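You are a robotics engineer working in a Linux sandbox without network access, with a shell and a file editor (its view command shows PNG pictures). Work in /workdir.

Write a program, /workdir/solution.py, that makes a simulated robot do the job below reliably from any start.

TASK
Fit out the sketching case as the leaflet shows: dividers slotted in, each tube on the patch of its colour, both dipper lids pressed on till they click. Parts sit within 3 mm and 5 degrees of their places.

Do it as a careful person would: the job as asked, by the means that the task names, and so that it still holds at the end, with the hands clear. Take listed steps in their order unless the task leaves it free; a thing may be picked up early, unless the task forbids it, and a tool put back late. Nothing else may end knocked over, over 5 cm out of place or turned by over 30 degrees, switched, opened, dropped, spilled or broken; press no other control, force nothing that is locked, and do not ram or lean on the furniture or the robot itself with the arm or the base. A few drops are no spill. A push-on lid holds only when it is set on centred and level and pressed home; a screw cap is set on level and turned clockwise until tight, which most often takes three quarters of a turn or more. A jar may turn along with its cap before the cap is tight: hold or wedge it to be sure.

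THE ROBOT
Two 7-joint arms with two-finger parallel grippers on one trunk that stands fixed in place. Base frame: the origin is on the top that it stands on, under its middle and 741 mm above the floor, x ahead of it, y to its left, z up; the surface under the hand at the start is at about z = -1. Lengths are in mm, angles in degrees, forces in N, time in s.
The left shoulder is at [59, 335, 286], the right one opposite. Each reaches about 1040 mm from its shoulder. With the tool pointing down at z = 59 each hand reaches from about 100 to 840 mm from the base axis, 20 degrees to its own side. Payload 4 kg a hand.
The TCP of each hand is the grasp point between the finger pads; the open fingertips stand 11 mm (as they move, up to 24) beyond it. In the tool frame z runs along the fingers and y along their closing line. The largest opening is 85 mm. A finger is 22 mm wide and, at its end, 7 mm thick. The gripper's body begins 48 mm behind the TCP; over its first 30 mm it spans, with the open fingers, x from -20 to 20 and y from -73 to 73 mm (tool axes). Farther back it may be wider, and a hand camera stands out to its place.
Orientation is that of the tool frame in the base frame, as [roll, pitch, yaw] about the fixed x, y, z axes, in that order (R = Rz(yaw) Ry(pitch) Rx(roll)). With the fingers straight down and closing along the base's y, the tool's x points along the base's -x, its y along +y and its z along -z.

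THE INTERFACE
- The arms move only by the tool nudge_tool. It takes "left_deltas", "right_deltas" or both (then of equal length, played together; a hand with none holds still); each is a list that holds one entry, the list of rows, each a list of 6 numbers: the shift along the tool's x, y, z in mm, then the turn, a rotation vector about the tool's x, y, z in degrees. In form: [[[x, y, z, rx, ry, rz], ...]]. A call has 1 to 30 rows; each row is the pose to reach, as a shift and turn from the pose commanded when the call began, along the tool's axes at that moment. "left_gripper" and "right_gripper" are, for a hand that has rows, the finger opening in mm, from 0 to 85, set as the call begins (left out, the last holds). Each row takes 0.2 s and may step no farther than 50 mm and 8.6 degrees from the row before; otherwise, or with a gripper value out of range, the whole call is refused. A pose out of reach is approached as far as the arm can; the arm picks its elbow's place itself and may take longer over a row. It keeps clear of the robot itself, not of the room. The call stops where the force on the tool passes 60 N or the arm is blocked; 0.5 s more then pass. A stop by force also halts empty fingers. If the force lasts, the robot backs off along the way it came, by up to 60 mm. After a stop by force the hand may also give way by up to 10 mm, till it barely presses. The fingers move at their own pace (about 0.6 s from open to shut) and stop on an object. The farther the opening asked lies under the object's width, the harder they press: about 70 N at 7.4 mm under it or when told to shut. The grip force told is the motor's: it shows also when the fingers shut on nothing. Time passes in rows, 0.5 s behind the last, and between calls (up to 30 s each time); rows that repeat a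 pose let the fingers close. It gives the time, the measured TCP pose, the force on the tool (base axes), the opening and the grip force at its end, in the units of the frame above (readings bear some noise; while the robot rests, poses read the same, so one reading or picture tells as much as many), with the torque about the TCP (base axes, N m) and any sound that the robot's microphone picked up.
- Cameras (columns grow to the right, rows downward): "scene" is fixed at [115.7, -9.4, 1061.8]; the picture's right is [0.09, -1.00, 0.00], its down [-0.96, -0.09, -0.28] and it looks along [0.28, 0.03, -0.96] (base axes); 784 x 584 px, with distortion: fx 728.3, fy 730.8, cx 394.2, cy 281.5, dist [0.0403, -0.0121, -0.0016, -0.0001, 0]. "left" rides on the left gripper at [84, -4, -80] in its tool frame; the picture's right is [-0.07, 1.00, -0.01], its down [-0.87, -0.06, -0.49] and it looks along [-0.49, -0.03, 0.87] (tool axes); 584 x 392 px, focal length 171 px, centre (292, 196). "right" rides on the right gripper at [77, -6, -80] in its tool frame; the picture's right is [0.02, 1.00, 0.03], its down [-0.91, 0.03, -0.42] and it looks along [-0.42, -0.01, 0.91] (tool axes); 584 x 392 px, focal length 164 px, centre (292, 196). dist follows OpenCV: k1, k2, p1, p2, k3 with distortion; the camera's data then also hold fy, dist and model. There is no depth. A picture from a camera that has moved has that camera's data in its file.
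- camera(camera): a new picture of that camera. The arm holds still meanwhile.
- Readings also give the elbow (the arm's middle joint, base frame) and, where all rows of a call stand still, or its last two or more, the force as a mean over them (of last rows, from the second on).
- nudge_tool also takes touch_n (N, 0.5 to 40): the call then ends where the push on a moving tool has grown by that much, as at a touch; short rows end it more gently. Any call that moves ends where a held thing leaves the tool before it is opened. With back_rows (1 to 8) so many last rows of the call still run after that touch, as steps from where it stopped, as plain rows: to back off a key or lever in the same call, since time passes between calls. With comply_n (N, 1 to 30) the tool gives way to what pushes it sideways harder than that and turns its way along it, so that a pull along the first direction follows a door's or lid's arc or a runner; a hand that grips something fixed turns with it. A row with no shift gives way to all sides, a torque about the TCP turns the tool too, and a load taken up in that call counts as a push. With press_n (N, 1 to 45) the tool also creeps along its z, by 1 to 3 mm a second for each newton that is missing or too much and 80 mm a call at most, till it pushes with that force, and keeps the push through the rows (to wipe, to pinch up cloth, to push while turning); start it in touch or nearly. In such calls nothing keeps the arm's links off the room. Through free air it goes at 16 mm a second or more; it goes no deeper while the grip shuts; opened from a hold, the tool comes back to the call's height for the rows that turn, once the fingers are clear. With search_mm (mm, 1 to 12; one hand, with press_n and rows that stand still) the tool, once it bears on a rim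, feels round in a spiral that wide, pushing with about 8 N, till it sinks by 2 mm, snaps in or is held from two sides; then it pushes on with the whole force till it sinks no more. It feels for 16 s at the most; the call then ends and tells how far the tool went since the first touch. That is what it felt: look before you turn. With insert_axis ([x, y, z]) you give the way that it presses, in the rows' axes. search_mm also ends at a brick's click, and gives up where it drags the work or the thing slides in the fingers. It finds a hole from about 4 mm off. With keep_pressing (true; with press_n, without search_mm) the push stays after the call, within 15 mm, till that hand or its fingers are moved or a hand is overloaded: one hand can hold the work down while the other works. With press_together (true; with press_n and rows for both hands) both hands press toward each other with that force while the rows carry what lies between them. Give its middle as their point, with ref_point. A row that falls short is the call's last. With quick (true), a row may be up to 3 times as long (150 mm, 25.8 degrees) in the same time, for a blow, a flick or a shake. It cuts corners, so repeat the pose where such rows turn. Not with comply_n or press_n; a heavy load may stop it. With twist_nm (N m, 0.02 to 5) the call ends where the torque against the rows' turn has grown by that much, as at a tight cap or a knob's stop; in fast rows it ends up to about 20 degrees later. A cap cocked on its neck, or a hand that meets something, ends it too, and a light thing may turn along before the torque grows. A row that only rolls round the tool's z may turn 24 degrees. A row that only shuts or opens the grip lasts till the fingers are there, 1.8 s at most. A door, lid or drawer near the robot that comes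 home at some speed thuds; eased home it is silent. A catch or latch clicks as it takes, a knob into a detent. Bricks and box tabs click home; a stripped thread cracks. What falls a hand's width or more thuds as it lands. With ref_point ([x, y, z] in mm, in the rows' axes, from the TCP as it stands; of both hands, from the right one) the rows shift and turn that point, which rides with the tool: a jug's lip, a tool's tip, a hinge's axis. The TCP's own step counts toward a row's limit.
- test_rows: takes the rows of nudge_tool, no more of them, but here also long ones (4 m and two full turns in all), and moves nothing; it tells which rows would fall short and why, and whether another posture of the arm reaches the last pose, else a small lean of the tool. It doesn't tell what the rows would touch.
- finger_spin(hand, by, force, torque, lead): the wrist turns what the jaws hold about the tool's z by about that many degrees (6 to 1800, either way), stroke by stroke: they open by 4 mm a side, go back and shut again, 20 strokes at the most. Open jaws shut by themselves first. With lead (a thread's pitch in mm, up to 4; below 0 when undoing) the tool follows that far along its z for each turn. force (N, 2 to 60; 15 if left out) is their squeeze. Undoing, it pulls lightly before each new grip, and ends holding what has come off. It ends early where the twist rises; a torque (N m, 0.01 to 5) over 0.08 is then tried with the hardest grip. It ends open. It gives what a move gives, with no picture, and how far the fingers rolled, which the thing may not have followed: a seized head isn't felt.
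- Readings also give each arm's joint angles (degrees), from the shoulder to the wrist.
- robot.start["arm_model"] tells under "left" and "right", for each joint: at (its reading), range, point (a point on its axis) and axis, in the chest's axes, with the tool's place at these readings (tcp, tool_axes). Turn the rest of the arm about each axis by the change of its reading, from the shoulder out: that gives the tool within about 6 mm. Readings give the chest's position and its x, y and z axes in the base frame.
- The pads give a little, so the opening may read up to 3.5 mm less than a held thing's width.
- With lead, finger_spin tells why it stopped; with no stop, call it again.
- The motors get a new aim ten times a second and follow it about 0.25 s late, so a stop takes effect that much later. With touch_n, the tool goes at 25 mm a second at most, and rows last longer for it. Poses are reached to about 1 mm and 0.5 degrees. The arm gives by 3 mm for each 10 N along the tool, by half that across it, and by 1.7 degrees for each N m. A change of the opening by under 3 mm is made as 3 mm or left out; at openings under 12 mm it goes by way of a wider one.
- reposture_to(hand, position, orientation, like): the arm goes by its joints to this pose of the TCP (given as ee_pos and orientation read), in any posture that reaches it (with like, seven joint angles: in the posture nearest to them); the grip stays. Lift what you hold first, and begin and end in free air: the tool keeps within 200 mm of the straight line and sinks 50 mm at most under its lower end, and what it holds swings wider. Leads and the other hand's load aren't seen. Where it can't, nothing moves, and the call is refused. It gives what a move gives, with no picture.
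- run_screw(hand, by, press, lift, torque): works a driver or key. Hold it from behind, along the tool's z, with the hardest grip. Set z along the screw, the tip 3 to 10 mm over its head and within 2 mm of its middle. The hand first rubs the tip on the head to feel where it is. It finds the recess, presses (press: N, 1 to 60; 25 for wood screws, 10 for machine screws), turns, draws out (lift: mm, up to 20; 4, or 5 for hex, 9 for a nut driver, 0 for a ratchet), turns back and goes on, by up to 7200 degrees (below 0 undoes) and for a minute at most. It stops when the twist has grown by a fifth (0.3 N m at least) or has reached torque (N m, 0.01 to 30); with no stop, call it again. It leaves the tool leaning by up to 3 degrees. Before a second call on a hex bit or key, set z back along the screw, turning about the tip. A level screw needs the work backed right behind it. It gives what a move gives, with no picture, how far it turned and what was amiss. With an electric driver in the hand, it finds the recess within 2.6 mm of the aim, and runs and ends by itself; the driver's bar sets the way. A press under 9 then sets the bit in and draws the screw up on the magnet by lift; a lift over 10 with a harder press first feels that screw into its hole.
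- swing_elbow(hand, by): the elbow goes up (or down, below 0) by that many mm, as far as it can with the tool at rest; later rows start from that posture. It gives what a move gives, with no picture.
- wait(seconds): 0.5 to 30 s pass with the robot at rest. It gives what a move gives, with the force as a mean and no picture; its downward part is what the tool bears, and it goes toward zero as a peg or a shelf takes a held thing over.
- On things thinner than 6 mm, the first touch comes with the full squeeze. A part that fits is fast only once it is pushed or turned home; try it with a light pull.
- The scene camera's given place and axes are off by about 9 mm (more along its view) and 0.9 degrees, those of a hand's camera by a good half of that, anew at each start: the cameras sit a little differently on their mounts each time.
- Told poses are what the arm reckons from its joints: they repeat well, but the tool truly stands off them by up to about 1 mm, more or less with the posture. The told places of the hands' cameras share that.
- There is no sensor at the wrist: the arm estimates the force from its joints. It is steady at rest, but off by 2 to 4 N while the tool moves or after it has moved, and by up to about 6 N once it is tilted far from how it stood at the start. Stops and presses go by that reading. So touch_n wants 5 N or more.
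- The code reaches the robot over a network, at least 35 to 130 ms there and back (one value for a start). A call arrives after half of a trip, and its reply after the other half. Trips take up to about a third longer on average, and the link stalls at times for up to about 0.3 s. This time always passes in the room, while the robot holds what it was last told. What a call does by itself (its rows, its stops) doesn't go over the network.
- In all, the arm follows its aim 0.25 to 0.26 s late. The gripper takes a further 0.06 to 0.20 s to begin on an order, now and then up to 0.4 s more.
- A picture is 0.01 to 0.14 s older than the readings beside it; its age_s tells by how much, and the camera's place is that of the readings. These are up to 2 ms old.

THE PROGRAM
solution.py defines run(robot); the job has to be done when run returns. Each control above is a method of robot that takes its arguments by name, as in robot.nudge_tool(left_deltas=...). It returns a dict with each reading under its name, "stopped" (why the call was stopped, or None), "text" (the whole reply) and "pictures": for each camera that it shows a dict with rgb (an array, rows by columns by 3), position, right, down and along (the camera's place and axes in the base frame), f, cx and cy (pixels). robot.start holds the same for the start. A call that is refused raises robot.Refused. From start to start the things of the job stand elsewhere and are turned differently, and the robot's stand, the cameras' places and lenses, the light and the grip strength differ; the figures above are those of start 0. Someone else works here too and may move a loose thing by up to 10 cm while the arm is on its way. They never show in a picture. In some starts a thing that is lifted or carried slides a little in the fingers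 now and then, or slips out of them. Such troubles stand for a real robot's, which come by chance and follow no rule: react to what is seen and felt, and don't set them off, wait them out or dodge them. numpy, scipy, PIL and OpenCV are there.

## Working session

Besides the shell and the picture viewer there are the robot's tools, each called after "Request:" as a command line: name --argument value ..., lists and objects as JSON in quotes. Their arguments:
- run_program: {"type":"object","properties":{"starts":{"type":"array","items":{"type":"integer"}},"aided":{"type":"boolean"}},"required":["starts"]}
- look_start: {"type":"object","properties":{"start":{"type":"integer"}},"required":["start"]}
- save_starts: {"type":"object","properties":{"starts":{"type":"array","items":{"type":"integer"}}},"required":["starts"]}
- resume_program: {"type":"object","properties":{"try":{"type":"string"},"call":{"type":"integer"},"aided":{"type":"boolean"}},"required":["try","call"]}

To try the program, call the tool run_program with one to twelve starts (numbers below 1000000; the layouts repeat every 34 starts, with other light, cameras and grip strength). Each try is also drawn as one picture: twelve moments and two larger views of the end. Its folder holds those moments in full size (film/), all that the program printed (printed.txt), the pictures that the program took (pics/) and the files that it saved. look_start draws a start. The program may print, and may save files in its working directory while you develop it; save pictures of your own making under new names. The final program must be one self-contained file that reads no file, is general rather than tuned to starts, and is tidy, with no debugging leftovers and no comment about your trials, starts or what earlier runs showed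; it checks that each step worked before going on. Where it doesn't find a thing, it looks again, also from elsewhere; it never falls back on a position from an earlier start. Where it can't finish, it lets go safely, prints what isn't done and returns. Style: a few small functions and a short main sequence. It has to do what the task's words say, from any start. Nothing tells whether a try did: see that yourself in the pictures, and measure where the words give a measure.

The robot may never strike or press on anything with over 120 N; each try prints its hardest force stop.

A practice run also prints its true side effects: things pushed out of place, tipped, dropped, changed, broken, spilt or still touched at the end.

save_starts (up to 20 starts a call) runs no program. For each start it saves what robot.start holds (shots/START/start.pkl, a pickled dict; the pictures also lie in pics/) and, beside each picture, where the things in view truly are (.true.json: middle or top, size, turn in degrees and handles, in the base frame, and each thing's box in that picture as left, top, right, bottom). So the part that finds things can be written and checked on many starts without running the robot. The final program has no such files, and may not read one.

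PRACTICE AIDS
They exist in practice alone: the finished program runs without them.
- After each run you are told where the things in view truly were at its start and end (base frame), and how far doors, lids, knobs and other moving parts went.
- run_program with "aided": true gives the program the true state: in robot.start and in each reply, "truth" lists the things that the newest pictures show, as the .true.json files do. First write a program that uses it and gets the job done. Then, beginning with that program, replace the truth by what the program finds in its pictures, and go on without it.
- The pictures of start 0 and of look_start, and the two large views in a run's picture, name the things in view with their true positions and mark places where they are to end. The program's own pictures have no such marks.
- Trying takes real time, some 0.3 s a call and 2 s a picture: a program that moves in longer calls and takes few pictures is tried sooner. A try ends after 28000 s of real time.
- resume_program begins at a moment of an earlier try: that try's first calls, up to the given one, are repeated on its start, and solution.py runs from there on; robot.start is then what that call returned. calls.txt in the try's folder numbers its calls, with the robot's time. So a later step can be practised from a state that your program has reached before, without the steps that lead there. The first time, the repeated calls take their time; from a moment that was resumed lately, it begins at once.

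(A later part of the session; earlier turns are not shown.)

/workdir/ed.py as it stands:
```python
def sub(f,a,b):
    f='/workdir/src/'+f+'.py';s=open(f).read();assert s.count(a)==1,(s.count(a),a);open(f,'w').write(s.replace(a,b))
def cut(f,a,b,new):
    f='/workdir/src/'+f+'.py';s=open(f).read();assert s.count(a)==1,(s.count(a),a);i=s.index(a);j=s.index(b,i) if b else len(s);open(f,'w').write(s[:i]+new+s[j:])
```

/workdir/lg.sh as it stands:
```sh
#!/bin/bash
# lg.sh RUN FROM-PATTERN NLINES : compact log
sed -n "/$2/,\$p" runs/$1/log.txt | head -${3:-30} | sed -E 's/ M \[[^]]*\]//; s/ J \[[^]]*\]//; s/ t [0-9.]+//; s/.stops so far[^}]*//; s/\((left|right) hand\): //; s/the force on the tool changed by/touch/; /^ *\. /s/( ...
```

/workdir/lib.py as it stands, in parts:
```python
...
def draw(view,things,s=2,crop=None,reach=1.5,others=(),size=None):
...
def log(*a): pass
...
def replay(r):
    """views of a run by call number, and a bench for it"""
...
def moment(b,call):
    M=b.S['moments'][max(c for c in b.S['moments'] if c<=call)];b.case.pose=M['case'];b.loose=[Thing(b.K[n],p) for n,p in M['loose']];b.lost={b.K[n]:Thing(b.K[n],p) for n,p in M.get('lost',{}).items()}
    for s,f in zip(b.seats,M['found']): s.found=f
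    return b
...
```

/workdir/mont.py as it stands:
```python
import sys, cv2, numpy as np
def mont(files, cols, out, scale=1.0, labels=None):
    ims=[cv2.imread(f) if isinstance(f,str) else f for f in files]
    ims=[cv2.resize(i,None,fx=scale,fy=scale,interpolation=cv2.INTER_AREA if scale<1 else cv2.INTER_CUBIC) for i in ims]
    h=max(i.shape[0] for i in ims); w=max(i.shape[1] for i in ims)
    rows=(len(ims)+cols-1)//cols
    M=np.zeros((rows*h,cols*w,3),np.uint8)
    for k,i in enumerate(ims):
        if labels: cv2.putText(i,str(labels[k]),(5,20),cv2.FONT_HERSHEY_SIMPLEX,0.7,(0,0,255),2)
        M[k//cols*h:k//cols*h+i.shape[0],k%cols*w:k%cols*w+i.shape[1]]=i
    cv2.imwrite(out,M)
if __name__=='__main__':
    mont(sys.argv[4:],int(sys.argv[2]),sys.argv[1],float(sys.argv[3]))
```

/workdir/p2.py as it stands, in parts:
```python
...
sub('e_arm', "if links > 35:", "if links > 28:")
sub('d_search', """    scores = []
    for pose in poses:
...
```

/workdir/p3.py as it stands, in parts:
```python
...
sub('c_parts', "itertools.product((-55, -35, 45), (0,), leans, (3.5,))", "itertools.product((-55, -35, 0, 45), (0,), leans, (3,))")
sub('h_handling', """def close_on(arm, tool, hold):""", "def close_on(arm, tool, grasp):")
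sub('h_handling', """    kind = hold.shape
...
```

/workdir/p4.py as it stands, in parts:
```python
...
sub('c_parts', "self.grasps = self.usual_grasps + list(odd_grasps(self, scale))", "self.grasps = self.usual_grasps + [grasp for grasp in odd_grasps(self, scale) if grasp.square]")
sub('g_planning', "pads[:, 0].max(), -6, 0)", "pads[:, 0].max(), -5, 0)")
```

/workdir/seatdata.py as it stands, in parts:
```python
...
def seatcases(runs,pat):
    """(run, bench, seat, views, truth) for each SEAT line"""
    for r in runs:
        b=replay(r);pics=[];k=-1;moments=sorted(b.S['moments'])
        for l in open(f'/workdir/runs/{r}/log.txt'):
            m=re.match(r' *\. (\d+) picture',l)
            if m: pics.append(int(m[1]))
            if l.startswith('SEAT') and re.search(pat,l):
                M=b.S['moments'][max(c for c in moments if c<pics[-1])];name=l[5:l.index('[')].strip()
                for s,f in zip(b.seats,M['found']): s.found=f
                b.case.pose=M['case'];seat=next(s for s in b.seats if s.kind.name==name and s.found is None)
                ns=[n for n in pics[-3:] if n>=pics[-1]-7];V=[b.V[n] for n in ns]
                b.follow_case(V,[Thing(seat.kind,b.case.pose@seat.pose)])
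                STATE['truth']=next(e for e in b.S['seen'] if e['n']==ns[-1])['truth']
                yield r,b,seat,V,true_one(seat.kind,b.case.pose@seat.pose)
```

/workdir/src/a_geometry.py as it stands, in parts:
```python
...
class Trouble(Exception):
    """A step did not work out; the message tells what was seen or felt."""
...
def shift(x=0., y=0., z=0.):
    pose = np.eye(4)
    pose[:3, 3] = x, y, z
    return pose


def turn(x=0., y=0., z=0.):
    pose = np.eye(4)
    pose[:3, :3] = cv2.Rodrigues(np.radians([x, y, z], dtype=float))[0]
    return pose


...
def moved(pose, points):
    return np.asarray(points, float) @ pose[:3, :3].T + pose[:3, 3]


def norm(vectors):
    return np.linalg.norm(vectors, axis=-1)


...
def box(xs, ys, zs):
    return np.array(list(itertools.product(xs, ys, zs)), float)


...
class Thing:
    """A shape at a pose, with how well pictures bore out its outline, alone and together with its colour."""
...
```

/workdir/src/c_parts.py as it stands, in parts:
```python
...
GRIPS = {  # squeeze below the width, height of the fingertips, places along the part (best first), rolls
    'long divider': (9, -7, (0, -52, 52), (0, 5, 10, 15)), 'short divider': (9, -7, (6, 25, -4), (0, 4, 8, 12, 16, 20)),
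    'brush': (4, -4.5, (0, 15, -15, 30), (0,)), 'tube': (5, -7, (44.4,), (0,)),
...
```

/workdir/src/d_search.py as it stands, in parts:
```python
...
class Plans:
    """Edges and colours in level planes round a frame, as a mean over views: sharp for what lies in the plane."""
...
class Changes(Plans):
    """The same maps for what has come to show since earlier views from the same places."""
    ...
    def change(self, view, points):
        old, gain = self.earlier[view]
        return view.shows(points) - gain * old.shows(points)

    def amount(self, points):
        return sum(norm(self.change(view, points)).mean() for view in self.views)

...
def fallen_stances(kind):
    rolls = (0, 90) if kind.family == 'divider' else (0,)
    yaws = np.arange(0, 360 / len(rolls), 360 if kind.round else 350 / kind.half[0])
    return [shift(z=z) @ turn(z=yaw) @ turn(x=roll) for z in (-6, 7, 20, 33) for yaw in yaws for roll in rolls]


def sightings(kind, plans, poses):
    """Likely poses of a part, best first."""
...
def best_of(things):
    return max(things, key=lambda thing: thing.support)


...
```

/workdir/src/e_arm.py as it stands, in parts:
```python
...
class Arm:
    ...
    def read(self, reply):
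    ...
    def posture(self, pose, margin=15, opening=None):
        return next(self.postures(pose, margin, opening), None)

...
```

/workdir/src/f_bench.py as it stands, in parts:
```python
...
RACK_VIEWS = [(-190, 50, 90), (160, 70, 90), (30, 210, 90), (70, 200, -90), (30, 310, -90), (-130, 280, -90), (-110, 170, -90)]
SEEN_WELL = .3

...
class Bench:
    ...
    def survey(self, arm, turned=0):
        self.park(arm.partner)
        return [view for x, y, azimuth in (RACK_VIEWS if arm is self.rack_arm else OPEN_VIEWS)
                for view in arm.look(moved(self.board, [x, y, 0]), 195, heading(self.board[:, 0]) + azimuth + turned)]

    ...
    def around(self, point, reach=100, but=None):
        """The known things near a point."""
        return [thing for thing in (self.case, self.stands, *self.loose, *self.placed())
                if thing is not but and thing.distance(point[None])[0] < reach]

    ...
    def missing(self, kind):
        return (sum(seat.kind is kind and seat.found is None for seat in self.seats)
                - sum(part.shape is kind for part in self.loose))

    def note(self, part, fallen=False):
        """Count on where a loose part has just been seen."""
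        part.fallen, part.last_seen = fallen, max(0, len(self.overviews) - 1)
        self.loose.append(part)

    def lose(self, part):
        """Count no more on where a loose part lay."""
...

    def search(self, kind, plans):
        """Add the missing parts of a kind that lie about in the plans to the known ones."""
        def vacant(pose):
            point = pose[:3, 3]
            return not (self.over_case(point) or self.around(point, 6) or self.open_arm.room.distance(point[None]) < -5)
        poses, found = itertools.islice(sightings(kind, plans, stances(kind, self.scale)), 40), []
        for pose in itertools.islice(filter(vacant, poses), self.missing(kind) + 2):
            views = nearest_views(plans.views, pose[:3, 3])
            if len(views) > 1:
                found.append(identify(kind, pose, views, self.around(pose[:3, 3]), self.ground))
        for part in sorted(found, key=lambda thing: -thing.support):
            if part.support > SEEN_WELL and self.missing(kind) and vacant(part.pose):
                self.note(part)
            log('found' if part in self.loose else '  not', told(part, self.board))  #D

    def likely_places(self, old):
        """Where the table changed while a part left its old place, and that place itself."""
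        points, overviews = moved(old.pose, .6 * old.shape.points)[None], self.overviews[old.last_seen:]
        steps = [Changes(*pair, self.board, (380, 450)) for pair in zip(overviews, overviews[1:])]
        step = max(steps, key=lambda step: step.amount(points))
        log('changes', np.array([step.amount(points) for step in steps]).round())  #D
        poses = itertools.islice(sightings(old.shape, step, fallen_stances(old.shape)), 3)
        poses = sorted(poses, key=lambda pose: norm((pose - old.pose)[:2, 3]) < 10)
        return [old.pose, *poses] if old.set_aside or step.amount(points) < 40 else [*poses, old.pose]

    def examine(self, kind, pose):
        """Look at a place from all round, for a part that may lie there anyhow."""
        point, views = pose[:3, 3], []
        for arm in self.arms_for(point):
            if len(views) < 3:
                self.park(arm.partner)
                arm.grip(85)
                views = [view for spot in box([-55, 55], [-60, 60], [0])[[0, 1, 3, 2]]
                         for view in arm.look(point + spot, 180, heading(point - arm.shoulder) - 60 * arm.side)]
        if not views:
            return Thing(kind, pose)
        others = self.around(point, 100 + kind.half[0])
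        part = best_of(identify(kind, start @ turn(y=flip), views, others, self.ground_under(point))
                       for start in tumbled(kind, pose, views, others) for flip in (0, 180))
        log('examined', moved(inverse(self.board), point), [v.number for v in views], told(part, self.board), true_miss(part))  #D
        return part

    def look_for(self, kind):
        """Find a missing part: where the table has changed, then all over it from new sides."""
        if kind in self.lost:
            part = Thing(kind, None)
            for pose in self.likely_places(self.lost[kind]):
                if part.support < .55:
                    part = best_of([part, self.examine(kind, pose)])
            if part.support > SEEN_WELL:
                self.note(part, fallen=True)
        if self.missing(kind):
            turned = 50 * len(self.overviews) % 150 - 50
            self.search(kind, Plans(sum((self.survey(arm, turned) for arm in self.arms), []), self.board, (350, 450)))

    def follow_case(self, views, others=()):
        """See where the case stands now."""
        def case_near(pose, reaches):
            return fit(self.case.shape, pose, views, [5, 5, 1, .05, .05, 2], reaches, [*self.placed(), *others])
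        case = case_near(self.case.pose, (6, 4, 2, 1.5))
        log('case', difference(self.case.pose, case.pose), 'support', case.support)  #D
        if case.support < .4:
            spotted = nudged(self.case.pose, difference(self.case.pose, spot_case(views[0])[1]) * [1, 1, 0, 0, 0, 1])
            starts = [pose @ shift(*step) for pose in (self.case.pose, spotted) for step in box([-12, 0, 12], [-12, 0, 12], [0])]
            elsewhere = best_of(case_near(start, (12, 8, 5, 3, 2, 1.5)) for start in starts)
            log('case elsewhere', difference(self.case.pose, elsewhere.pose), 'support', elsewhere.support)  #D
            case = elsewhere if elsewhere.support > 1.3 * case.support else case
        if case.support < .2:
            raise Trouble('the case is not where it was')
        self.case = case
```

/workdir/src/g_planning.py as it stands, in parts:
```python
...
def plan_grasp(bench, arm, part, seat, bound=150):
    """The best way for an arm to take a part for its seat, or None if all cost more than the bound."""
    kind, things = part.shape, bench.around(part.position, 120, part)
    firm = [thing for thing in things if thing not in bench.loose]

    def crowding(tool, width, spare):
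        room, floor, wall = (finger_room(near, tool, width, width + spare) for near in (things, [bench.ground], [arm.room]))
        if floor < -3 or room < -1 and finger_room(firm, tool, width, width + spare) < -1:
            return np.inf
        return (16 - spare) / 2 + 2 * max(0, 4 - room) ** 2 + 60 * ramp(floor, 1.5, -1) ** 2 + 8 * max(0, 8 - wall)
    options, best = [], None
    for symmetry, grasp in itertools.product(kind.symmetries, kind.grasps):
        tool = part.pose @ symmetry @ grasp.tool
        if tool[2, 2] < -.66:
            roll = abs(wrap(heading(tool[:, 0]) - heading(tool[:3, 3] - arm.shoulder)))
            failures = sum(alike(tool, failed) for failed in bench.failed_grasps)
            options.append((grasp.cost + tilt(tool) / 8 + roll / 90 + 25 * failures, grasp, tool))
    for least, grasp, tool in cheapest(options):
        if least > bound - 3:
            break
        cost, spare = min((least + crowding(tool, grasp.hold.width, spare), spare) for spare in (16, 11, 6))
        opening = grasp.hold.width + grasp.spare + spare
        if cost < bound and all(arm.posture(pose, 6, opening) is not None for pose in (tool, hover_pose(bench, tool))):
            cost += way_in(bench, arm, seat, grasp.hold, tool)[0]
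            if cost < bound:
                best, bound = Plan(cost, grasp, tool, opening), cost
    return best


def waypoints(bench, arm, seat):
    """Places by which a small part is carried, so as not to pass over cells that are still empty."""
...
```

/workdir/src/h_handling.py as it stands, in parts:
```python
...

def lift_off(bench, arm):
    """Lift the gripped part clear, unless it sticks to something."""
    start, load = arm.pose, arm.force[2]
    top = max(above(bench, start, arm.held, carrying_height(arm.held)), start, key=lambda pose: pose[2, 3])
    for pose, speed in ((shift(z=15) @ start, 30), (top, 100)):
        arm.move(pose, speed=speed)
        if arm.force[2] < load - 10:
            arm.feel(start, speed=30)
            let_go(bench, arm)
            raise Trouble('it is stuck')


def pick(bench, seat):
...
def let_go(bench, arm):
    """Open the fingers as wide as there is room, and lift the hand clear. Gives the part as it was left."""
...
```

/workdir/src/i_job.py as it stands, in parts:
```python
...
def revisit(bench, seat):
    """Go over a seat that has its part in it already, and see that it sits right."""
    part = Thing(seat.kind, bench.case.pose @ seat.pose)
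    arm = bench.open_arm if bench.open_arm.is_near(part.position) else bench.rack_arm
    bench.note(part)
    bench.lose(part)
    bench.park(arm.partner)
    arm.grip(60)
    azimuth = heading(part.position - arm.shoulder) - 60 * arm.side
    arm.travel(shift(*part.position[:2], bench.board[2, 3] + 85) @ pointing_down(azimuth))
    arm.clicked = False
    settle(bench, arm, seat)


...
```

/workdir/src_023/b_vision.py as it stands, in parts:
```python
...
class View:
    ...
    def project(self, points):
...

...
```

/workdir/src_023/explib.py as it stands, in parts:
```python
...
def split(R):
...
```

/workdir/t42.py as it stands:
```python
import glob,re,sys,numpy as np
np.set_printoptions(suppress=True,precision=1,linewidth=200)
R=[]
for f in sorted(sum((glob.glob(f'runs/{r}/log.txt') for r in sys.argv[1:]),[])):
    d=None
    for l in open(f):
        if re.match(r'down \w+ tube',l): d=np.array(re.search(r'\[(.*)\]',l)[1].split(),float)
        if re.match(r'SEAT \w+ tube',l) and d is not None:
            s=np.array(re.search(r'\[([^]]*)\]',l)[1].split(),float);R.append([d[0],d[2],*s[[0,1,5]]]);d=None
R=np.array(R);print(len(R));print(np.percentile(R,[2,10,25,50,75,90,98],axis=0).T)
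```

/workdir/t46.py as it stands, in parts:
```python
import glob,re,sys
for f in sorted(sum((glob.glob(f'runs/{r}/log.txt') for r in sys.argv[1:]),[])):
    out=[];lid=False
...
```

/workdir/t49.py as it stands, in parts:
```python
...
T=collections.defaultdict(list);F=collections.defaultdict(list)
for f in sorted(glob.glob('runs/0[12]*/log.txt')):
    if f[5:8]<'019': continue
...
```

```bash
cd /workdir && sed -n '/^class Shape/,$p' src/a_geometry.py; sed -n '/^def fit/,/^def calibrate/p' src/b_vision.py
```

```text
class Shape:
    """A union of convex solids, each given as (colour, corners), with sample points on their edges."""

    def __init__(self, solids, scale=1.):
        self.colours = [colour for colour, _ in solids]
        self.hulls = [ConvexHull(scale * np.array(corners)) for _, corners in solids]
        faces = [np.unique(hull.equations.round(6), axis=0) for hull in self.hulls]
        self.faces = np.vstack(faces)
        self.first_faces = np.cumsum([0] + [len(f) for f in faces[:-1]])
        self.corners = np.vstack([hull.points for hull in self.hulls])
        samples = [(k, *sample) for k, hull in enumerate(self.hulls) for sample in self.edge_samples(hull)]
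        owner, points, along, sides, spacing = map(np.array, zip(*samples))
        keep = ((self.distances(points) < .02).sum(1) == 1) & np.array([bool(c) for c in self.colours])[owner]
        self.owner, self.points, self.along, self.sides, self.spacing = (
            a[keep] for a in (owner, points, along, sides, spacing))
        self.sharp = (self.sides[:, 0] * self.sides[:, 1]).sum(1) < .6

    @staticmethod
    def edge_samples(hull):
        for face, k in zip(*np.nonzero(hull.neighbors > np.arange(len(hull.simplices))[:, None])):
            sides = hull.equations[[face, hull.neighbors[face, k]], :3]
            if sides[0] @ sides[1] < .99999:
                a, b = hull.points[np.delete(hull.simplices[face], k)]
                count = int(np.ceil(norm(b - a) ** .65))
                for part in (np.arange(count) + .5) / count:
                    yield a + (b - a) * part, unit(b - a), sides, norm(b - a) / count

    def distances(self, points):
        """About how far each point lies outside each solid."""
        return np.maximum.reduceat(points @ self.faces[:, :3].T + self.faces[:, 3], self.first_faces, 1)

    def free_share(self, starts, ends, margin):
        """The share of each straight way that is covered before it meets a solid, grown by the margin."""
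        a, b = (points @ self.faces[:, :3].T + (self.faces[:, 3] - margin) for points in (starts, ends))
        crossing = a / np.where(a == b, 1e-9, a - b)
        enter = np.maximum.reduceat(np.where(a > 0, np.where(b > 0, 2, crossing), 0), self.first_faces, 1)
        leave = np.minimum.reduceat(np.where((a <= 0) & (b > 0), crossing, 1), self.first_faces, 1)
        return np.where(enter < leave, enter, 1).min(1)


class Thing:
    """A shape at a pose, with how well pictures bore out its outline, alone and together with its colour."""

    def __init__(self, shape, pose):
        self.shape, self.pose, self.outlined, self.support = shape, pose, 0., 0.
        self.fallen, self.set_aside, self.last_seen = False, False, 0

    @property
    def position(self):
        return self.pose[:3, 3]

    def distance(self, points):
        return self.shape.distances(moved(inverse(self.pose), points)).min(1)

    def free_share(self, starts, ends, margin):
        back = inverse(self.pose)
        return self.shape.free_share(moved(back, starts), moved(back, ends), margin)

    def hides(self, eye, points, margin=-.05):
        return self.free_share(eye, points, margin) < 1


def fit(shape, pose, views, leeway, reaches=(6, 4, 3, 2, 1.5), others=()):
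    """The thing near a pose that best fits the views; its edges are sought within ever fewer pixels."""
    thing = Thing(shape, pose)
    for reach in reaches:
        outlines = [Outline(thing, view, reach, others) for view in views]
        rows = np.vstack([sensitivity(thing.pose, o.points, o.gradients()) for o in outlines])
        step = robust_step(rows, outlines, reach, difference(pose, thing.pose), leeway)
        thing.pose = nudged(thing.pose, step)
    misfit = np.concatenate([o.offset for o in outlines]) - rows @ step
    length = np.concatenate([o.length * o.rim for o in outlines])
    borne = np.concatenate([o.strength * (.1 + .9 * o.match) for o in outlines]) * ramp(abs(misfit), 1.2, .5)
    main = length * np.concatenate([o.colours == shape.colours[0] for o in outlines])
    coloured = np.concatenate([o.match for o in outlines]) @ main / (main.sum() + .1)
    thing.outlined = borne @ length / (length.sum() + 5)
    thing.support = thing.outlined * ramp(coloured, 0, .4)
    return thing


def calibrate(solids, scale, pose, views, reaches, leeway):
```

```bash
cd /workdir && sed -n '/^def replay/,$p' lib.py | cut -c1-260; ls runs | cut -c1-3 | uniq -c | tail -12 | tr '\n' ' '; grep -c "^changes" runs/02*/log.txt | grep -v ":0" | sed 's/runs\///; s/\/log.txt//' | tr '\n' ' '
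```

```text
def replay(r):
    """views of a run by call number, and a bench for it"""
    import json
    d=glob.glob(f'/workdir/runs/{r}')[0];S=pickle.load(open(d+'/state.pkl','rb'));L={};V={}
    for h,(m,w) in S['lens'].items(): L[h]=Lens();L[h].mount,L[h].balance=m,w
    class Lazy(dict):
        def __missing__(s,n):
            i,e=next((i,e) for i,e in enumerate(S['seen']) if e['n']==n);f=sorted(glob.glob(d+'/pics/*.png'),key=lambda f:int(f.split('/')[-1].split('_')[0]))[3+i][:-4];p=json.load(open(f+'.json'));p['rgb']=cv2.imread(f+'.png')[:,:,::-1]
            v=s[n]=View(p,L[e['hand']],*([Thing(gripper(round(e['w'])),e['tool'])] if 'w' in e else []));v.number=n;v.hand=e['hand'];return v
    b=Bench.__new__(Bench);b.scale=sc=S['scale'];b.board=S['board'];b.case=Thing(Shape(empty_case(),sc),S['case']);b.ground=Thing(Shape(GROUND,sc),b.board);b.stands=Thing(Shape(stands(),sc),b.board);b.seats=leaflet(sc);b.loose=[]
    b.K={x.kind.name:x.kind for x in b.seats};b.V=Lazy();b.N=[e['n'] for e in S['seen']];b.S=S
    return b
def moment(b,call):
    M=b.S['moments'][max(c for c in b.S['moments'] if c<=call)];b.case.pose=M['case'];b.loose=[Thing(b.K[n],p) for n,p in M['loose']];b.lost={b.K[n]:Thing(b.K[n],p) for n,p in M.get('lost',{}).items()}
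    for s,f in zip(b.seats,M['found']): s.found=f
    return b
def armed(b):
    """fake arms for a replayed bench"""
    b.hist=[];fake_moves(b.hist);f=Fake(0);f.start['arm_model']=b.S['model'];f.start['chest position']=b.S['chest'];b.arms=l,r=Arm(f,'left'),Arm(f,'right');l.partner,r.partner=r,l
    b.set_board(b.board);b.rack_arm,b.open_arm=(l,r) if b.board[0,0]>0 else (r,l);b.failed_grasps=[];b.overviews=[]
    def g(self,o): self.opening=o
    Arm.grip=g
    return b
     12 016       4 017       6 018       4 019       1 020       1 021      12 022       6 023       1 024       6 025       1 026       6 027 022_start1:14 022_start10:4 022_start12:1 022_start14:9 022_start15:2 022_start19:1 022_start2:1 022_start20:3 022_start23:6 022_start32:4 022_start5:45 023_start0:10 023_start11:2 023_start4:1 023_start6:2 023_start7:8 023_start9:3 025_start0:64 025_start19:9 025_start24:1 025_start33:1 025_start7:2 025_start9:83 027_start0:7 027_start19:2 027_start9:2 
```

```bash
cd /workdir && cat > t50.py <<'E'
from lib import *
import re,collections
T=collections.defaultdict(list);F=collections.defaultdict(list)
for r in '022_start1 022_start10 022_start12 022_start14 022_start15 022_start20 022_start23 022_start32 022_start5 023_start9 023_start11 023_start6 025_start19 027_start0 027_start19 027_start9'.split():
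    b=replay(r);L=open(f'runs/{r}/log.txt').read().split('\n');ov=[];first=False;lasttr=''
    for i,l in enumerate(L):
        m=re.match(r' *\. (\d+) picture',l);m2=re.match(r' *\. (\d+) picture',L[i-1])
        if m and m2 and any(x.startswith('====') for x in L[i-7:i]): ov.append((int(m2[1]),int(m[1])))
        if l.startswith('gripped'): first=len(ov)
        m=re.match(r'examined \[.*?\] \[.*?\] ([a-z ]+) \[(.*?)\] yaw (\S+) tilt \[(.*?)\] support (\S+) true \[(.*?)\]',l)
        if m and first==len(ov)-1 and float(m[5])>.3:
            k=b.K[m[1]];pose=b.board@shift(*np.array(m[2].split(),float))@turn(z=float(m[3]))
            c=Changes([b.V[n] for n in ov[-2]],[b.V[n] for n in ov[-1]],b.board,(10,10))
            a=c.amount(moved(pose,.6*k.points)[None]);d=norm(np.array(m[6].split(),float))
            (T if d<8 else F)[m[1]].append('%.0f/%s'%(a,m[5][1:]))
for k in sorted(set(T)|set(F)): print(k,'T',*T[k][:16],'F',*F[k])
E
python3 t50.py
```

```text
blue tube T 243/.72 237/.72 173/.66 233/.66 250/.74 F
brush T 78/.47 76/.48 106/.48 105/.44 106/.57 10/.58 18/.62 94/.43 94/.41 90/.43 90/.43 91/.38 90/.39 18/.41 35/.43 34/.43 F
dipper T 132/.75 181/.53 175/.54 22/.65 37/.62 F 49/.31 49/.33
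green tube T 176/.63 F
red tube T 203/.70 213/.72 156/.51 158/.63 158/.72 262/.71 265/.76 F
short divider T 58/.48 144/.54 217/.52 170/.41 88/.67 98/.70 149/.70 7/.70 12/.64 7/.71 15/.72 12/.41 10/.70 101/.70 8/.70 5/.72 F 103/.40 24/.34 18/.32 15/.75 20/.33 36/.41 27/.33 42/.36
sponge T 225/.83 259/.76 179/.72 196/.64 17/.63 F
white tube T 138/.72 280/.71 F
yellow tube T 31/.59 F
```

```bash
cd /workdir && cp -r src src_027 && cat > p6.py <<'E'
from ed import *
sub('c_parts',"(0, 4, 8, 12, 16, 20)","(0, 4, 8, 11, 14, 16, 18, 21)")
sub('g_planning',"8 * max(0, 8 - wall)","4 * max(0, 5 - wall)")
sub('g_planning',"arm.posture(pose, 6, opening)","arm.posture(pose, 3, opening)")
sub('d_search','''    def amount(self, points):
        return sum(norm(self.change(view, points)).mean() for view in self.views)''','''    def amount(self, thing):
        points = moved(thing.pose, .6 * thing.shape.points)[None]
        return sum(norm(self.change(view, points)).mean() for view in self.views)''')
sub('f_bench',"SEEN_WELL = .3","SEEN_WELL, SURE = .3, .55  # supports")
sub('f_bench','''    def search(self, kind, plans):
        """Add the missing parts of a kind that lie about in the plans to the known ones."""''','''    def doubt(self, part):
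        """Have a part looked for anew; if it seemed to have fallen there, as before."""
        (self.loose.remove if part.fallen else self.lose)(part)

    def search(self, kind, plans, needed=SEEN_WELL):
        """Add the missing parts of a kind that lie about in the plans to the known ones."""''')
sub('f_bench',"if part.support > SEEN_WELL and self.missing(kind) and vacant","if part.support > needed and self.missing(kind) and vacant")
cut('f_bench',"    def likely_places(self, old):","    def examine(self","")
sub('f_bench','''                views = [view for spot in box([-55, 55], [-60, 60], [0])[[0, 1, 3, 2]]
                         for view in''','''                views += [view for spot in box([-55, 55], [-60, 60], [0])[[0, 1, 3, 2]]
                          for view in''')
cut('f_bench',"    def look_for(self, kind):","    def follow_case(",'''    def track_down(self, old):
        """The best sight of a lost part, at its old place or where the table changed while it left that."""
        kind, overviews, part = old.shape, self.overviews[old.last_seen:], Thing(old.shape, None)
        steps = [Changes(*pair, self.board, (380, 450)) for pair in zip(overviews, overviews[1:])]
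        step = max(steps, key=lambda step: step.amount(old))
        log('changes', np.array([step.amount(old) for step in steps]).round())  #D
        poses = itertools.islice(sightings(kind, step, fallen_stances(kind)), 3)
        poses = sorted(poses, key=lambda pose: norm((pose - old.pose)[:2, 3]) < 10)
        for pose in [old.pose, *poses] if old.set_aside or step.amount(old) < 40 else [*poses, old.pose]:
            seen = self.examine(kind, pose)
            log('amount', step.amount(seen))  #D
            if seen.support > SURE:
                return seen
            if norm(seen.position - old.position) < 20 or step.amount(seen) > 50:
                part = best_of([part, seen])
        return part

    def look_for(self, kind):
        """Find a missing part: where the table has changed, then all over it from new sides."""
        part = self.track_down(self.lost[kind]) if kind in self.lost else Thing(kind, None)
        if part.support < .43:
            turned = 50 * len(self.overviews) % 150 - 50
            views = [view for arm in self.arms for view in self.survey(arm, turned)]
            self.search(kind, Plans(views, self.board, (350, 450)), max(part.support, SEEN_WELL))
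        if part.support > SEEN_WELL and self.missing(kind):
            self.note(part, fallen=True)

''')
sub('h_handling','''            return best
    raise Trouble('neither''','''            return best
    for part in parts:
        bench.doubt(part)
    raise Trouble('neither''')
sub('h_handling','''    bench.lose(part)
    others = bench.around(part.position)
''','''    bench.doubt(part)
    others = bench.around(part.position)
''')
sub('h_handling','''    """Lift the gripped part clear, unless it sticks to something."""''','''    """Lift the gripped part clear, or let it go if it sticks to something. Tells whether it came up."""''')
sub('h_handling','''            let_go(bench, arm)
            raise Trouble('it is stuck')
''','''            let_go(bench, arm)
            return False
    return True
''')
sub('h_handling','''    lift_off(bench, arm)
''','''    if not lift_off(bench, arm):
        bench.note(part, part.fallen)
        raise Trouble('it is stuck')
''')
E
python3 p6.py && python3 t42.py '027_*' | cut -c1-200; python3 t46.py '027_*' | cut -c1-200
```

```text
25
[[ -2.3  -1.6  -1.3  -0.9  -0.7  -0.6  -0.5]
 [-10.2   8.1   9.4   9.7  10.3  10.7  13.2]
 [ -3.7  -1.7  -0.5  -0.3   0.2   1.3   1.7]
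 [ -3.8  -2.4  -1.7   0.2   1.5   2.6   3.6]
 [ -3.7  -2.5  -1.5  -0.1   1.2   1.9   4.1]]
027/0 | s9(1) D1.3 snap T | s9(2) D1.8 snap
027/13 | s9(0) D0.2 snap | s9(2) D1.6 snap
027/24 | s9(2) D1.6 snap | s9(1) D1.6 snap
027/28 | s9(2) D2.1 snap | s9(2) D1.5 snap
027/9 | s9(1) D0.6 snap | s9(-0) D-0.0 snap
```

```bash
cd /workdir && ./lg.sh 027_start0 "^seen white tube" 700 150 | grep -v "^ \. " | grep -v "^case\|^truehold\|^hold" | awk '/==== green/{s=1} /==== lid/{s=0} !s' | head -70
```

```text
seen white tube [-189.5 -357.3 2.6] yaw -80.0 tilt [-8.5 -5.3] support 0.71 moved [ 0.22 -0.42 -0.33 0.29 -0.24 0.9 ] [0.71 0.79] last 0.73 3
gripped white tube 0.36 41.4
down white tube [ -1.31 0.03 -10.31 0.14 12.89 -0.09] short -0.01
SEAT white tube [ 1.95 -2.26 -0.57 -0.01 0. -1.54] support 0.2 [0.2 0.22]
trueseat white tube [-1.71 -1.96 3.5 ] yaw -2.87 tilt 7
SEAT white tube [ 0.86 -2.08 -0.27 -0.03 0.16 1.21] support 0.17 [0.17 0.2 ]
trueseat white tube [-3.81 -2.26 3.87] yaw 0.11 tilt 7
SEAT white tube [ 6.44 -0.68 -0.68 0.01 0. -2.14] support 0.16 [0.16 0.2 ]
trueseat white tube [-5.12 -1.08 3.95] yaw 4.13 tilt 7
SEAT white tube [-6.35 -2.97 0.95 -0. -0.21 4.72] support 0.13 [0.13 0.18]
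trueseat white tube [-5.73 -3.2 4.14] yaw 3.13 tilt 7
SEAT white tube [ 6.28 4.9 -0.52 -0.01 0.04 -1.07] support 0.13 [0.13 0.16]
trueseat white tube [-0.86 -1.81 3.59] yaw 0.13 tilt 7
SEAT white tube [ 6.25 -1.07 -0.67 -0. -0.04 2.08] support 0.22 [0.22 0.23]
trueseat white tube [-5.78 -2.22 4.01] yaw 3.13 tilt 7
TROUBLE white tube it does not sit as it should
==== retry call 703 cpu 373.99 MB 311
SEAT white tube [-7.06 1.6 0.72 -0.01 -0.09 -2.72] support 0.49 [0.49 0.48]
trueseat white tube [-6.92 0.58 4.33] yaw 0.17 tilt 7
SEAT white tube [ 0.71 0.2 -0.27 -0. 0.09 -0.45] support 0.37 [0.37 0.42]
trueseat white tube [ 1.39 -0.81 3.17] yaw 0.12 tilt 7
==== lid call 916 cpu 399.88 MB 311
plan right 0.61 58.15 tilt 0.47
seen lid [ -56.4 -202.7 0. ] yaw 0.0 tilt [0.1 0. ] support 0.73 moved [-1.23 0.74 -0.47 -0.25 0.26 -0. ] [0.73 0.74] last 0.7 3
gripped lid -0.25 12.4
sway 9 [ 0.33 -0.49 -1.35 -0.03 0.15 -0.01]
down lid [-0.41 -0.48 1.34 0.03 0.15 0.01] short 1.34
SEAT lid [-0.13 -0.41 1.17 -0.13 -0.02 0. ] support 0.56 [0.56 0.56]
SEAT lid [ 0.06 0.52 0.62 -0.23 -0.04 -0. ] support 0.63 [0.63 0.63]
==== lid call 962 cpu 402.96 MB 311
plan right 21.57 58.15 tilt 14.87
plan left 3.63 58.15 tilt 23.33
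seen lid [-207.6 -188.2 -1.9] yaw 1.1 tilt [ 1.2 -28.9] support 0.53 moved [-2.05 -1.05 2.12 1.14 -5.63 1.03] [0.27 0.53] last 0.0 3
TROUBLE lid it is no longer there
==== retry call 974 cpu 405.47 MB 311
changes [ 11. 7. 9. 8. 9. 6. 8. 30. 10. 9. 10. 7. 8. 8. 8. 7. 6. 9. 10. 10. 8. 344.]
examined [-258.5 -163.5 -6. ] [986, 989, 992, 994] lid [-268.4 -156.3 -12.1] yaw -43.7 tilt [169.9 -58.8] support 0.91 None
SEAT dipper [ 0.28 0.28 0.5 0.03 -0.11 -0. ] support 0.77 [0.77 0.77]
trueseat dipper [ 0.13 -0.25 -0.37] yaw 16.14 tilt 0
plan right 114.56 58.25 tilt 15.17
plan left 52.36 58.25 tilt 0.19
seen lid [-268.5 -156.7 -11.7] yaw -43.7 tilt [ 135.5 -118.4] support 0.96 moved [ 0.24 0.32 -0.4 0.14 -0.08 0. ] [0.96 0.95] last 0.92 3
felt lid -0.7
gripped lid 0.35 20.7
sway 9 [-0.26 -0.94 -1.76 0.09 0.11 0.23]
down lid [ 0.26 -0.97 1.75 -0.09 0.11 -0.23] short 1.75
SEAT lid [ 0.77 0.19 1.59 0.47 -0.3 -0. ] support 0.64 [0.64 0.66]
SEAT lid [ 0.97 -1.24 -0.06 0.26 -0.15 -0. ] support 0.64 [0.64 0.64]
==== soap call 1051 cpu 420.84 MB 450
plan right 6.2 58.06 tilt 0.14
seen soap [-175.5 -123.2 6.8] yaw -0.0 tilt [ 0.2 -0.1] support 0.80 moved [-1.96 0.33 0.24 0.07 0.02 0. ] [0.8 0.8] last 0.78 3
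gripped soap -0.16 17.4
down soap [-0.11 0.41 6.58 0.07 0.02 -0.26] short 0.32
SEAT soap [ 0.06 -0.46 0.54 -0.04 0.02 0. ] support 0.77 [0.77 0.77]
==== tape call 1080 cpu 425.2 MB 450
plan right 6.43 57.8 tilt 0.28
seen tape [ 22.9 -238. 5.6] yaw 0.0 tilt [0.1 0.2] support 0.74 moved [-0.92 1.36 -0.03 0.15 0.47 -0. ] [0.74 0.75] last 0.72 3
gripped tape -0.6 18.8
down tape [ 0.16 0.23 6. -0.3 0.24 -0.07] short 0.21
```

```bash
cd /workdir && sed -n '1,/^def fit/p' src/b_vision.py | sed -n '/^COLOURS\|^def likeness/,/^class Shape/p;/^class Outline/,$p' | head -150; grep -n -B8 "^SEAT white" runs/027_start0/log.txt | grep -E "picture|SEAT" | cut -c1-60 | head -40 | tr '\n' ' '
```

```text
def likeness(rgb, colour):
    """How well pixels match a named colour, from 0 to 1."""
    hsv = cv2.cvtColor(np.float32(rgb).reshape(1, -1, 3), cv2.COLOR_RGB2HSV).reshape(rgb.shape)
    hue, saturation, value = np.moveaxis(hsv, -1, 0)
    if colour == 'black':
        return ramp(value, 105, 65) * ramp(saturation * value, 32, 16)
    if colour == 'white':
        return ramp(value, 110, 170) * ramp(saturation, .24, .12)
    if colour == 'steel':
        return ramp(saturation * value, 50, 25)
    middle, spread, least, most = HUES[colour]
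    return (ramp(abs(wrap(hue - middle)), 1.5 * spread, .7 * spread) * ramp(value, 12, 30)
            * ramp(saturation, least - .08, least + .08) * ramp(saturation, most + .16, most))


class View:
    """A picture, with the place it was taken from and the things that block it."""

    def __init__(self, picture, lens, *blockers):
        self.lens, self.blockers = lens, blockers
        self.focal, self.centre = picture['f'], np.array([picture['cx'], picture['cy']]) - .5
        self.rgb = cv2.GaussianBlur(np.float32(picture['rgb']), (0, 0), .7)
        self.told = shift(*picture['position'])
        self.told[:3, :3] = np.transpose([picture['right'], picture['down'], picture['along']])

    @property
    def pose(self):
        return self.told @ self.lens.mount

    def project(self, points):
        local = moved(inverse(self.pose), points)
        return local[..., :2] / np.maximum(local[..., 2:], 1e-3) * self.focal + self.centre

    def sees(self, points, others=()):
        pixels = self.project(points)
        seen = ((pixels > 3) & (pixels < np.array(self.rgb.shape[1::-1]) - 4)).all(1)
        for thing in (*self.blockers, *others):
            seen[seen] = ~thing.hides(self.pose[:3, 3], points[seen], .6)
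        return seen

    def colours(self, pixels):
        pixels = np.float32(np.clip(pixels, -9, 9999))
        rgb = cv2.remap(self.rgb, pixels, None, cv2.INTER_CUBIC, borderMode=cv2.BORDER_REPLICATE)
        return rgb.clip(0, 255) * self.lens.balance

    def shows(self, points):
        return self.colours(self.project(points))


class Lens:
    """What has been learnt about a camera: its offset from the told place, and its white balance."""

    def __init__(self):
        self.mount, self.balance = np.eye(4), np.ones(3, np.float32)


class Outline:
class Outline:
    """The edges of a thing that show in a view, each sample matched to the best edge near it in the picture."""
    """The edges of a thing that show in a view, each sample matched to the best edge near it in the picture."""


    def __init__(self, thing, view, reach, others=()):
    def __init__(self, thing, view, reach, others=()):
        shape, eye = thing.shape, view.pose[:3, 3]
        shape, eye = thing.shape, view.pose[:3, 3]
        facing = np.einsum('nkj,nj->nk', shape.sides, moved(inverse(thing.pose), eye) - shape.points) > 0
        facing = np.einsum('nkj,nj->nk', shape.sides, moved(inverse(thing.pose), eye) - shape.points) > 0
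        rim = facing[:, 0] != facing[:, 1]
        rim = facing[:, 0] != facing[:, 1]
        index = np.flatnonzero(rim | facing.all(1) & shape.sharp & (reach < 2.5))
        index = np.flatnonzero(rim | facing.all(1) & shape.sharp & (reach < 2.5))
        points = moved(thing.pose, shape.points[index])
        points = moved(thing.pose, shape.points[index])
        seen = view.sees(points, others) & ~thing.hides(eye, points)
        seen = view.sees(points, others) & ~thing.hides(eye, points)
        index, self.points, self.view = index[seen], points[seen], view
        index, self.points, self.view = index[seen], points[seen], view
        self.index, self.rim, self.pixels = index, rim[index], view.project(self.points)
        self.index, self.rim, self.pixels = index, rim[index], view.project(self.points)
        step = view.project(moved(thing.pose, shape.points[index] + .1 * shape.along[index])) - self.pixels
        step = view.project(moved(thing.pose, shape.points[index] + .1 * shape.along[index])) - self.pixels
        out = view.project(moved(thing.pose, shape.points[index] + .1 * shape.sides[index].sum(1))) - self.pixels
        out = view.project(moved(thing.pose, shape.points[index] + .1 * shape.sides[index].sum(1))) - self.pixels
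        self.across = unit(step)[:, ::-1] * [1, -1]
        self.across = unit(step)[:, ::-1] * [1, -1]
        self.across *= np.where((self.across * out).sum(1) < 0, -1, 1)[:, None]
        self.across *= np.where((self.across * out).sum(1) < 0, -1, 1)[:, None]
        self.length = np.minimum(10 * norm(step) * shape.spacing[index], 2.) / 2
        self.length = np.minimum(10 * norm(step) * shape.spacing[index], 2.) / 2
        self.offset = self.strength = self.match = np.zeros(len(index))
        self.offset = self.strength = self.match = np.zeros(len(index))
        self.colours = np.array(shape.colours)[shape.owner[index]]
        self.colours = np.array(shape.colours)[shape.owner[index]]
        if len(index):
        if len(index):
            self.search(unit(step), reach)
            self.search(unit(step), reach)


    def search(self, along, reach):
    def search(self, along, reach):
        offsets = np.arange(-reach - 2.5, reach + 2.6, .5)
        offsets = np.arange(-reach - 2.5, reach + 2.6, .5)
        line = self.pixels[:, None] + offsets[:, None] * self.across[:, None]
        line = self.pixels[:, None] + offsets[:, None] * self.across[:, None]
        before, middle, after = (self.view.colours(line + k * along[:, None]) for k in (-1, 0, 1))
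        before, middle, after = (self.view.colours(line + k * along[:, None]) for k in (-1, 0, 1))
        rgb = (before + middle + after) / 3
        rgb = (before + middle + after) / 3
        like = np.zeros(rgb.shape[:2])
        like = np.zeros(rgb.shape[:2])
        for colour in set(self.colours):
        for colour in set(self.colours):
            like[self.colours == colour] = likeness(rgb[self.colours == colour], colour)
            like[self.colours == colour] = likeness(rgb[self.colours == colour], colour)
        slope = norm(rgb[:, 4:-2] - rgb[:, 2:-4])
        slope = norm(rgb[:, 4:-2] - rgb[:, 2:-4])
        left, peak, right = slope[:, :-2], slope[:, 1:-1], slope[:, 2:]
        left, peak, right = slope[:, :-2], slope[:, 1:-1], slope[:, 2:]
        clear = np.maximum(peak - .7 * norm(after - before)[:, 4:-4], 0) * (peak >= left) * (peak > right)
        clear = np.maximum(peak - .7 * norm(after - before)[:, 4:-4], 0) * (peak >= left) * (peak > right)
        strength = clear ** 2 / (clear ** 2 + 50)
        strength = clear ** 2 / (clear ** 2 + 50)
        inside, outside, offsets = like[:, :-8], like[:, 8:], offsets[4:-4]
        inside, outside, offsets = like[:, :-8], like[:, 8:], offsets[4:-4]
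        fitting = np.where(self.rim[:, None], (.15 + inside) * (1.3 - outside), 1)
        fitting = np.where(self.rim[:, None], (.15 + inside) * (1.3 - outside), 1)
        merit = strength * clear ** .3 * fitting * np.exp(-.5 * (offsets / reach) ** 2)
        merit = strength * clear ** .3 * fitting * np.exp(-.5 * (offsets / reach) ** 2)
        best = np.arange(len(merit)), merit.argmax(1)
        best = np.arange(len(merit)), merit.argmax(1)
        bend = np.minimum(left[best] - 2 * peak[best] + right[best], -1e-6)
        bend = np.minimum(left[best] - 2 * peak[best] + right[best], -1e-6)
        self.offset = offsets[best[1]] + np.clip(.25 * (left[best] - right[best]) / bend, -.25, .25)
        self.offset = offsets[best[1]] + np.clip(.25 * (left[best] - right[best]) / bend, -.25, .25)
        self.strength, self.match = strength[best], inside[best]
        self.strength, self.match = strength[best], inside[best]


    def gradients(self):
    def gradients(self):
        """Pixels across the edge for each mm that a sample point moves along the base's axes."""
        """Pixels across the edge for each mm that a sample point moves along the base's axes."""
        pose = self.view.pose
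        pose = self.view.pose
        local = moved(inverse(pose), self.points)
        local = moved(inverse(pose), self.points)
        inward = -(self.across * local[:, :2]).sum(1) / local[:, 2]
        inward = -(self.across * local[:, :2]).sum(1) / local[:, 2]
841- . 620 picture 843- . 622 picture 845- . 624 picture 847:SEAT white tube [ 1.95 -2.26 -0.57 -0.01 0. -1.54] suppo 858- . 634 picture 860- . 636 picture 862- . 638 picture 864:SEAT white tube [ 0.86 -2.08 -0.27 -0.03 0.16 1.21] supp 875- . 648 picture 877- . 650 picture 879- . 652 picture 881:SEAT white tube [ 6.44 -0.68 -0.68 0.01 0. -2.14] suppor 892- . 662 picture 894- . 664 picture 896- . 666 picture 898:SEAT white tube [-6.35 -2.97 0.95 -0. -0.21 4.72] suppor 909- . 676 picture 911- . 678 picture 913- . 680 picture 915:SEAT white tube [ 6.28 4.9 -0.52 -0.01 0.04 -1.07] suppo 926- . 690 picture 928- . 692 picture 930- . 694 picture 932:SEAT white tube [ 6.25 -1.07 -0.67 -0. -0.04 2.08] suppo 950- . 709 picture 952- . 711 picture 954- . 713 picture 956:SEAT white tube [-7.06 1.6 0.72 -0.01 -0.09 -2.72] suppo 967- . 723 picture 969- . 725 picture 971- . 727 picture 973:SEAT white tube [ 0.71 0.2 -0.27 -0. 0.09 -0.45] support 1704- . 1235 picture 1706- . 1237 picture 1708- . 1239 picture 1710- . 1241 picture 1712:SEAT white tube [ 0.54 0.28 0.48 0.01 -0.16 -0.83] supp 
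```

```bash
cd /workdir && cat > t51.py <<'E'
from lib import *
b=replay('027_start0');moment(b,703)
seat=b.seats[6];th=Thing(seat.kind,b.case.pose@seat.pose)
ims=[draw(b.V[n],[th],4,45,reach=1.5) if 0 else None for n in ()]
def crop(n):
    v=b.V[n];c=v.project(th.position);x0,y0=int(c[0]-60),int(c[1]-60);s=3
    M=np.float32([[s,0,s*(.5-x0)-.5],[0,s,s*(.5-y0)-.5]])
    return cv2.warpAffine((v.rgb*v.lens.balance).clip(0,255).astype(np.uint8)[:,:,::-1],M,(360,360),flags=cv2.INTER_CUBIC)
cv2.imwrite('v/s.png',np.vstack([np.hstack([crop(n) for n in r]) for r in ((620,622,624),(648,650,652),(709,711,713))]))
E
python3 t51.py && for f in runs/02[2357]_*/log.txt; do echo -n "$(echo $f | sed 's/runs\///; s/_start/\//; s/\/log.txt//'): "; grep "^SEAT white" $f | sed -E 's/.*support ([0-9.]+).*/\1/' | head -6| tr '\n' ' '; echo -n '| '; done
```

```text
022/1: 0.41 0.31 0.48 | 022/10: 0.52 0.43 0.44 | 022/12: 0.32 0.28 0.39 | 022/14: 0.33 0.41 0.42 0.4 0.44 | 022/15: 0.22 0.21 0.38 | 022/19: | 022/2: 0.26 0.14 0.21 0.28 | 022/20: 0.34 0.35 0.36 | 022/21: 0.31 0.38 | 022/23: 0.48 0.43 0.46 | 022/32: 0.38 0.23 0.2 0.4 | 022/5: 0.49 0.26 0.34 | 023/0: | 023/11: 0.24 0.44 | 023/4: 0.25 0.24 0.23 0.44 | 023/6: 0.28 0.35 | 023/7: 0.2 0.44 | 023/9: 0.29 0.37 0.24 | 025/0: | 025/19: 0.36 0.43 0.42 0.46 | 025/24: 0.25 0.25 0.21 0.2 0.2 0.35 | 025/33: 0.24 0.17 0.19 0.31 | 025/7: 0.27 0.25 0.45 | 025/9: | 027/0: 0.2 0.17 0.16 0.13 0.13 0.22 | 027/13: 0.35 0.32 0.33 0.49 | 027/19: | 027/24: 0.24 0.22 0.22 0.43 | 027/28: 0.36 0.25 0.26 0.3 | 027/9: 0.3 0.34 0.34 0.39 | 
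```

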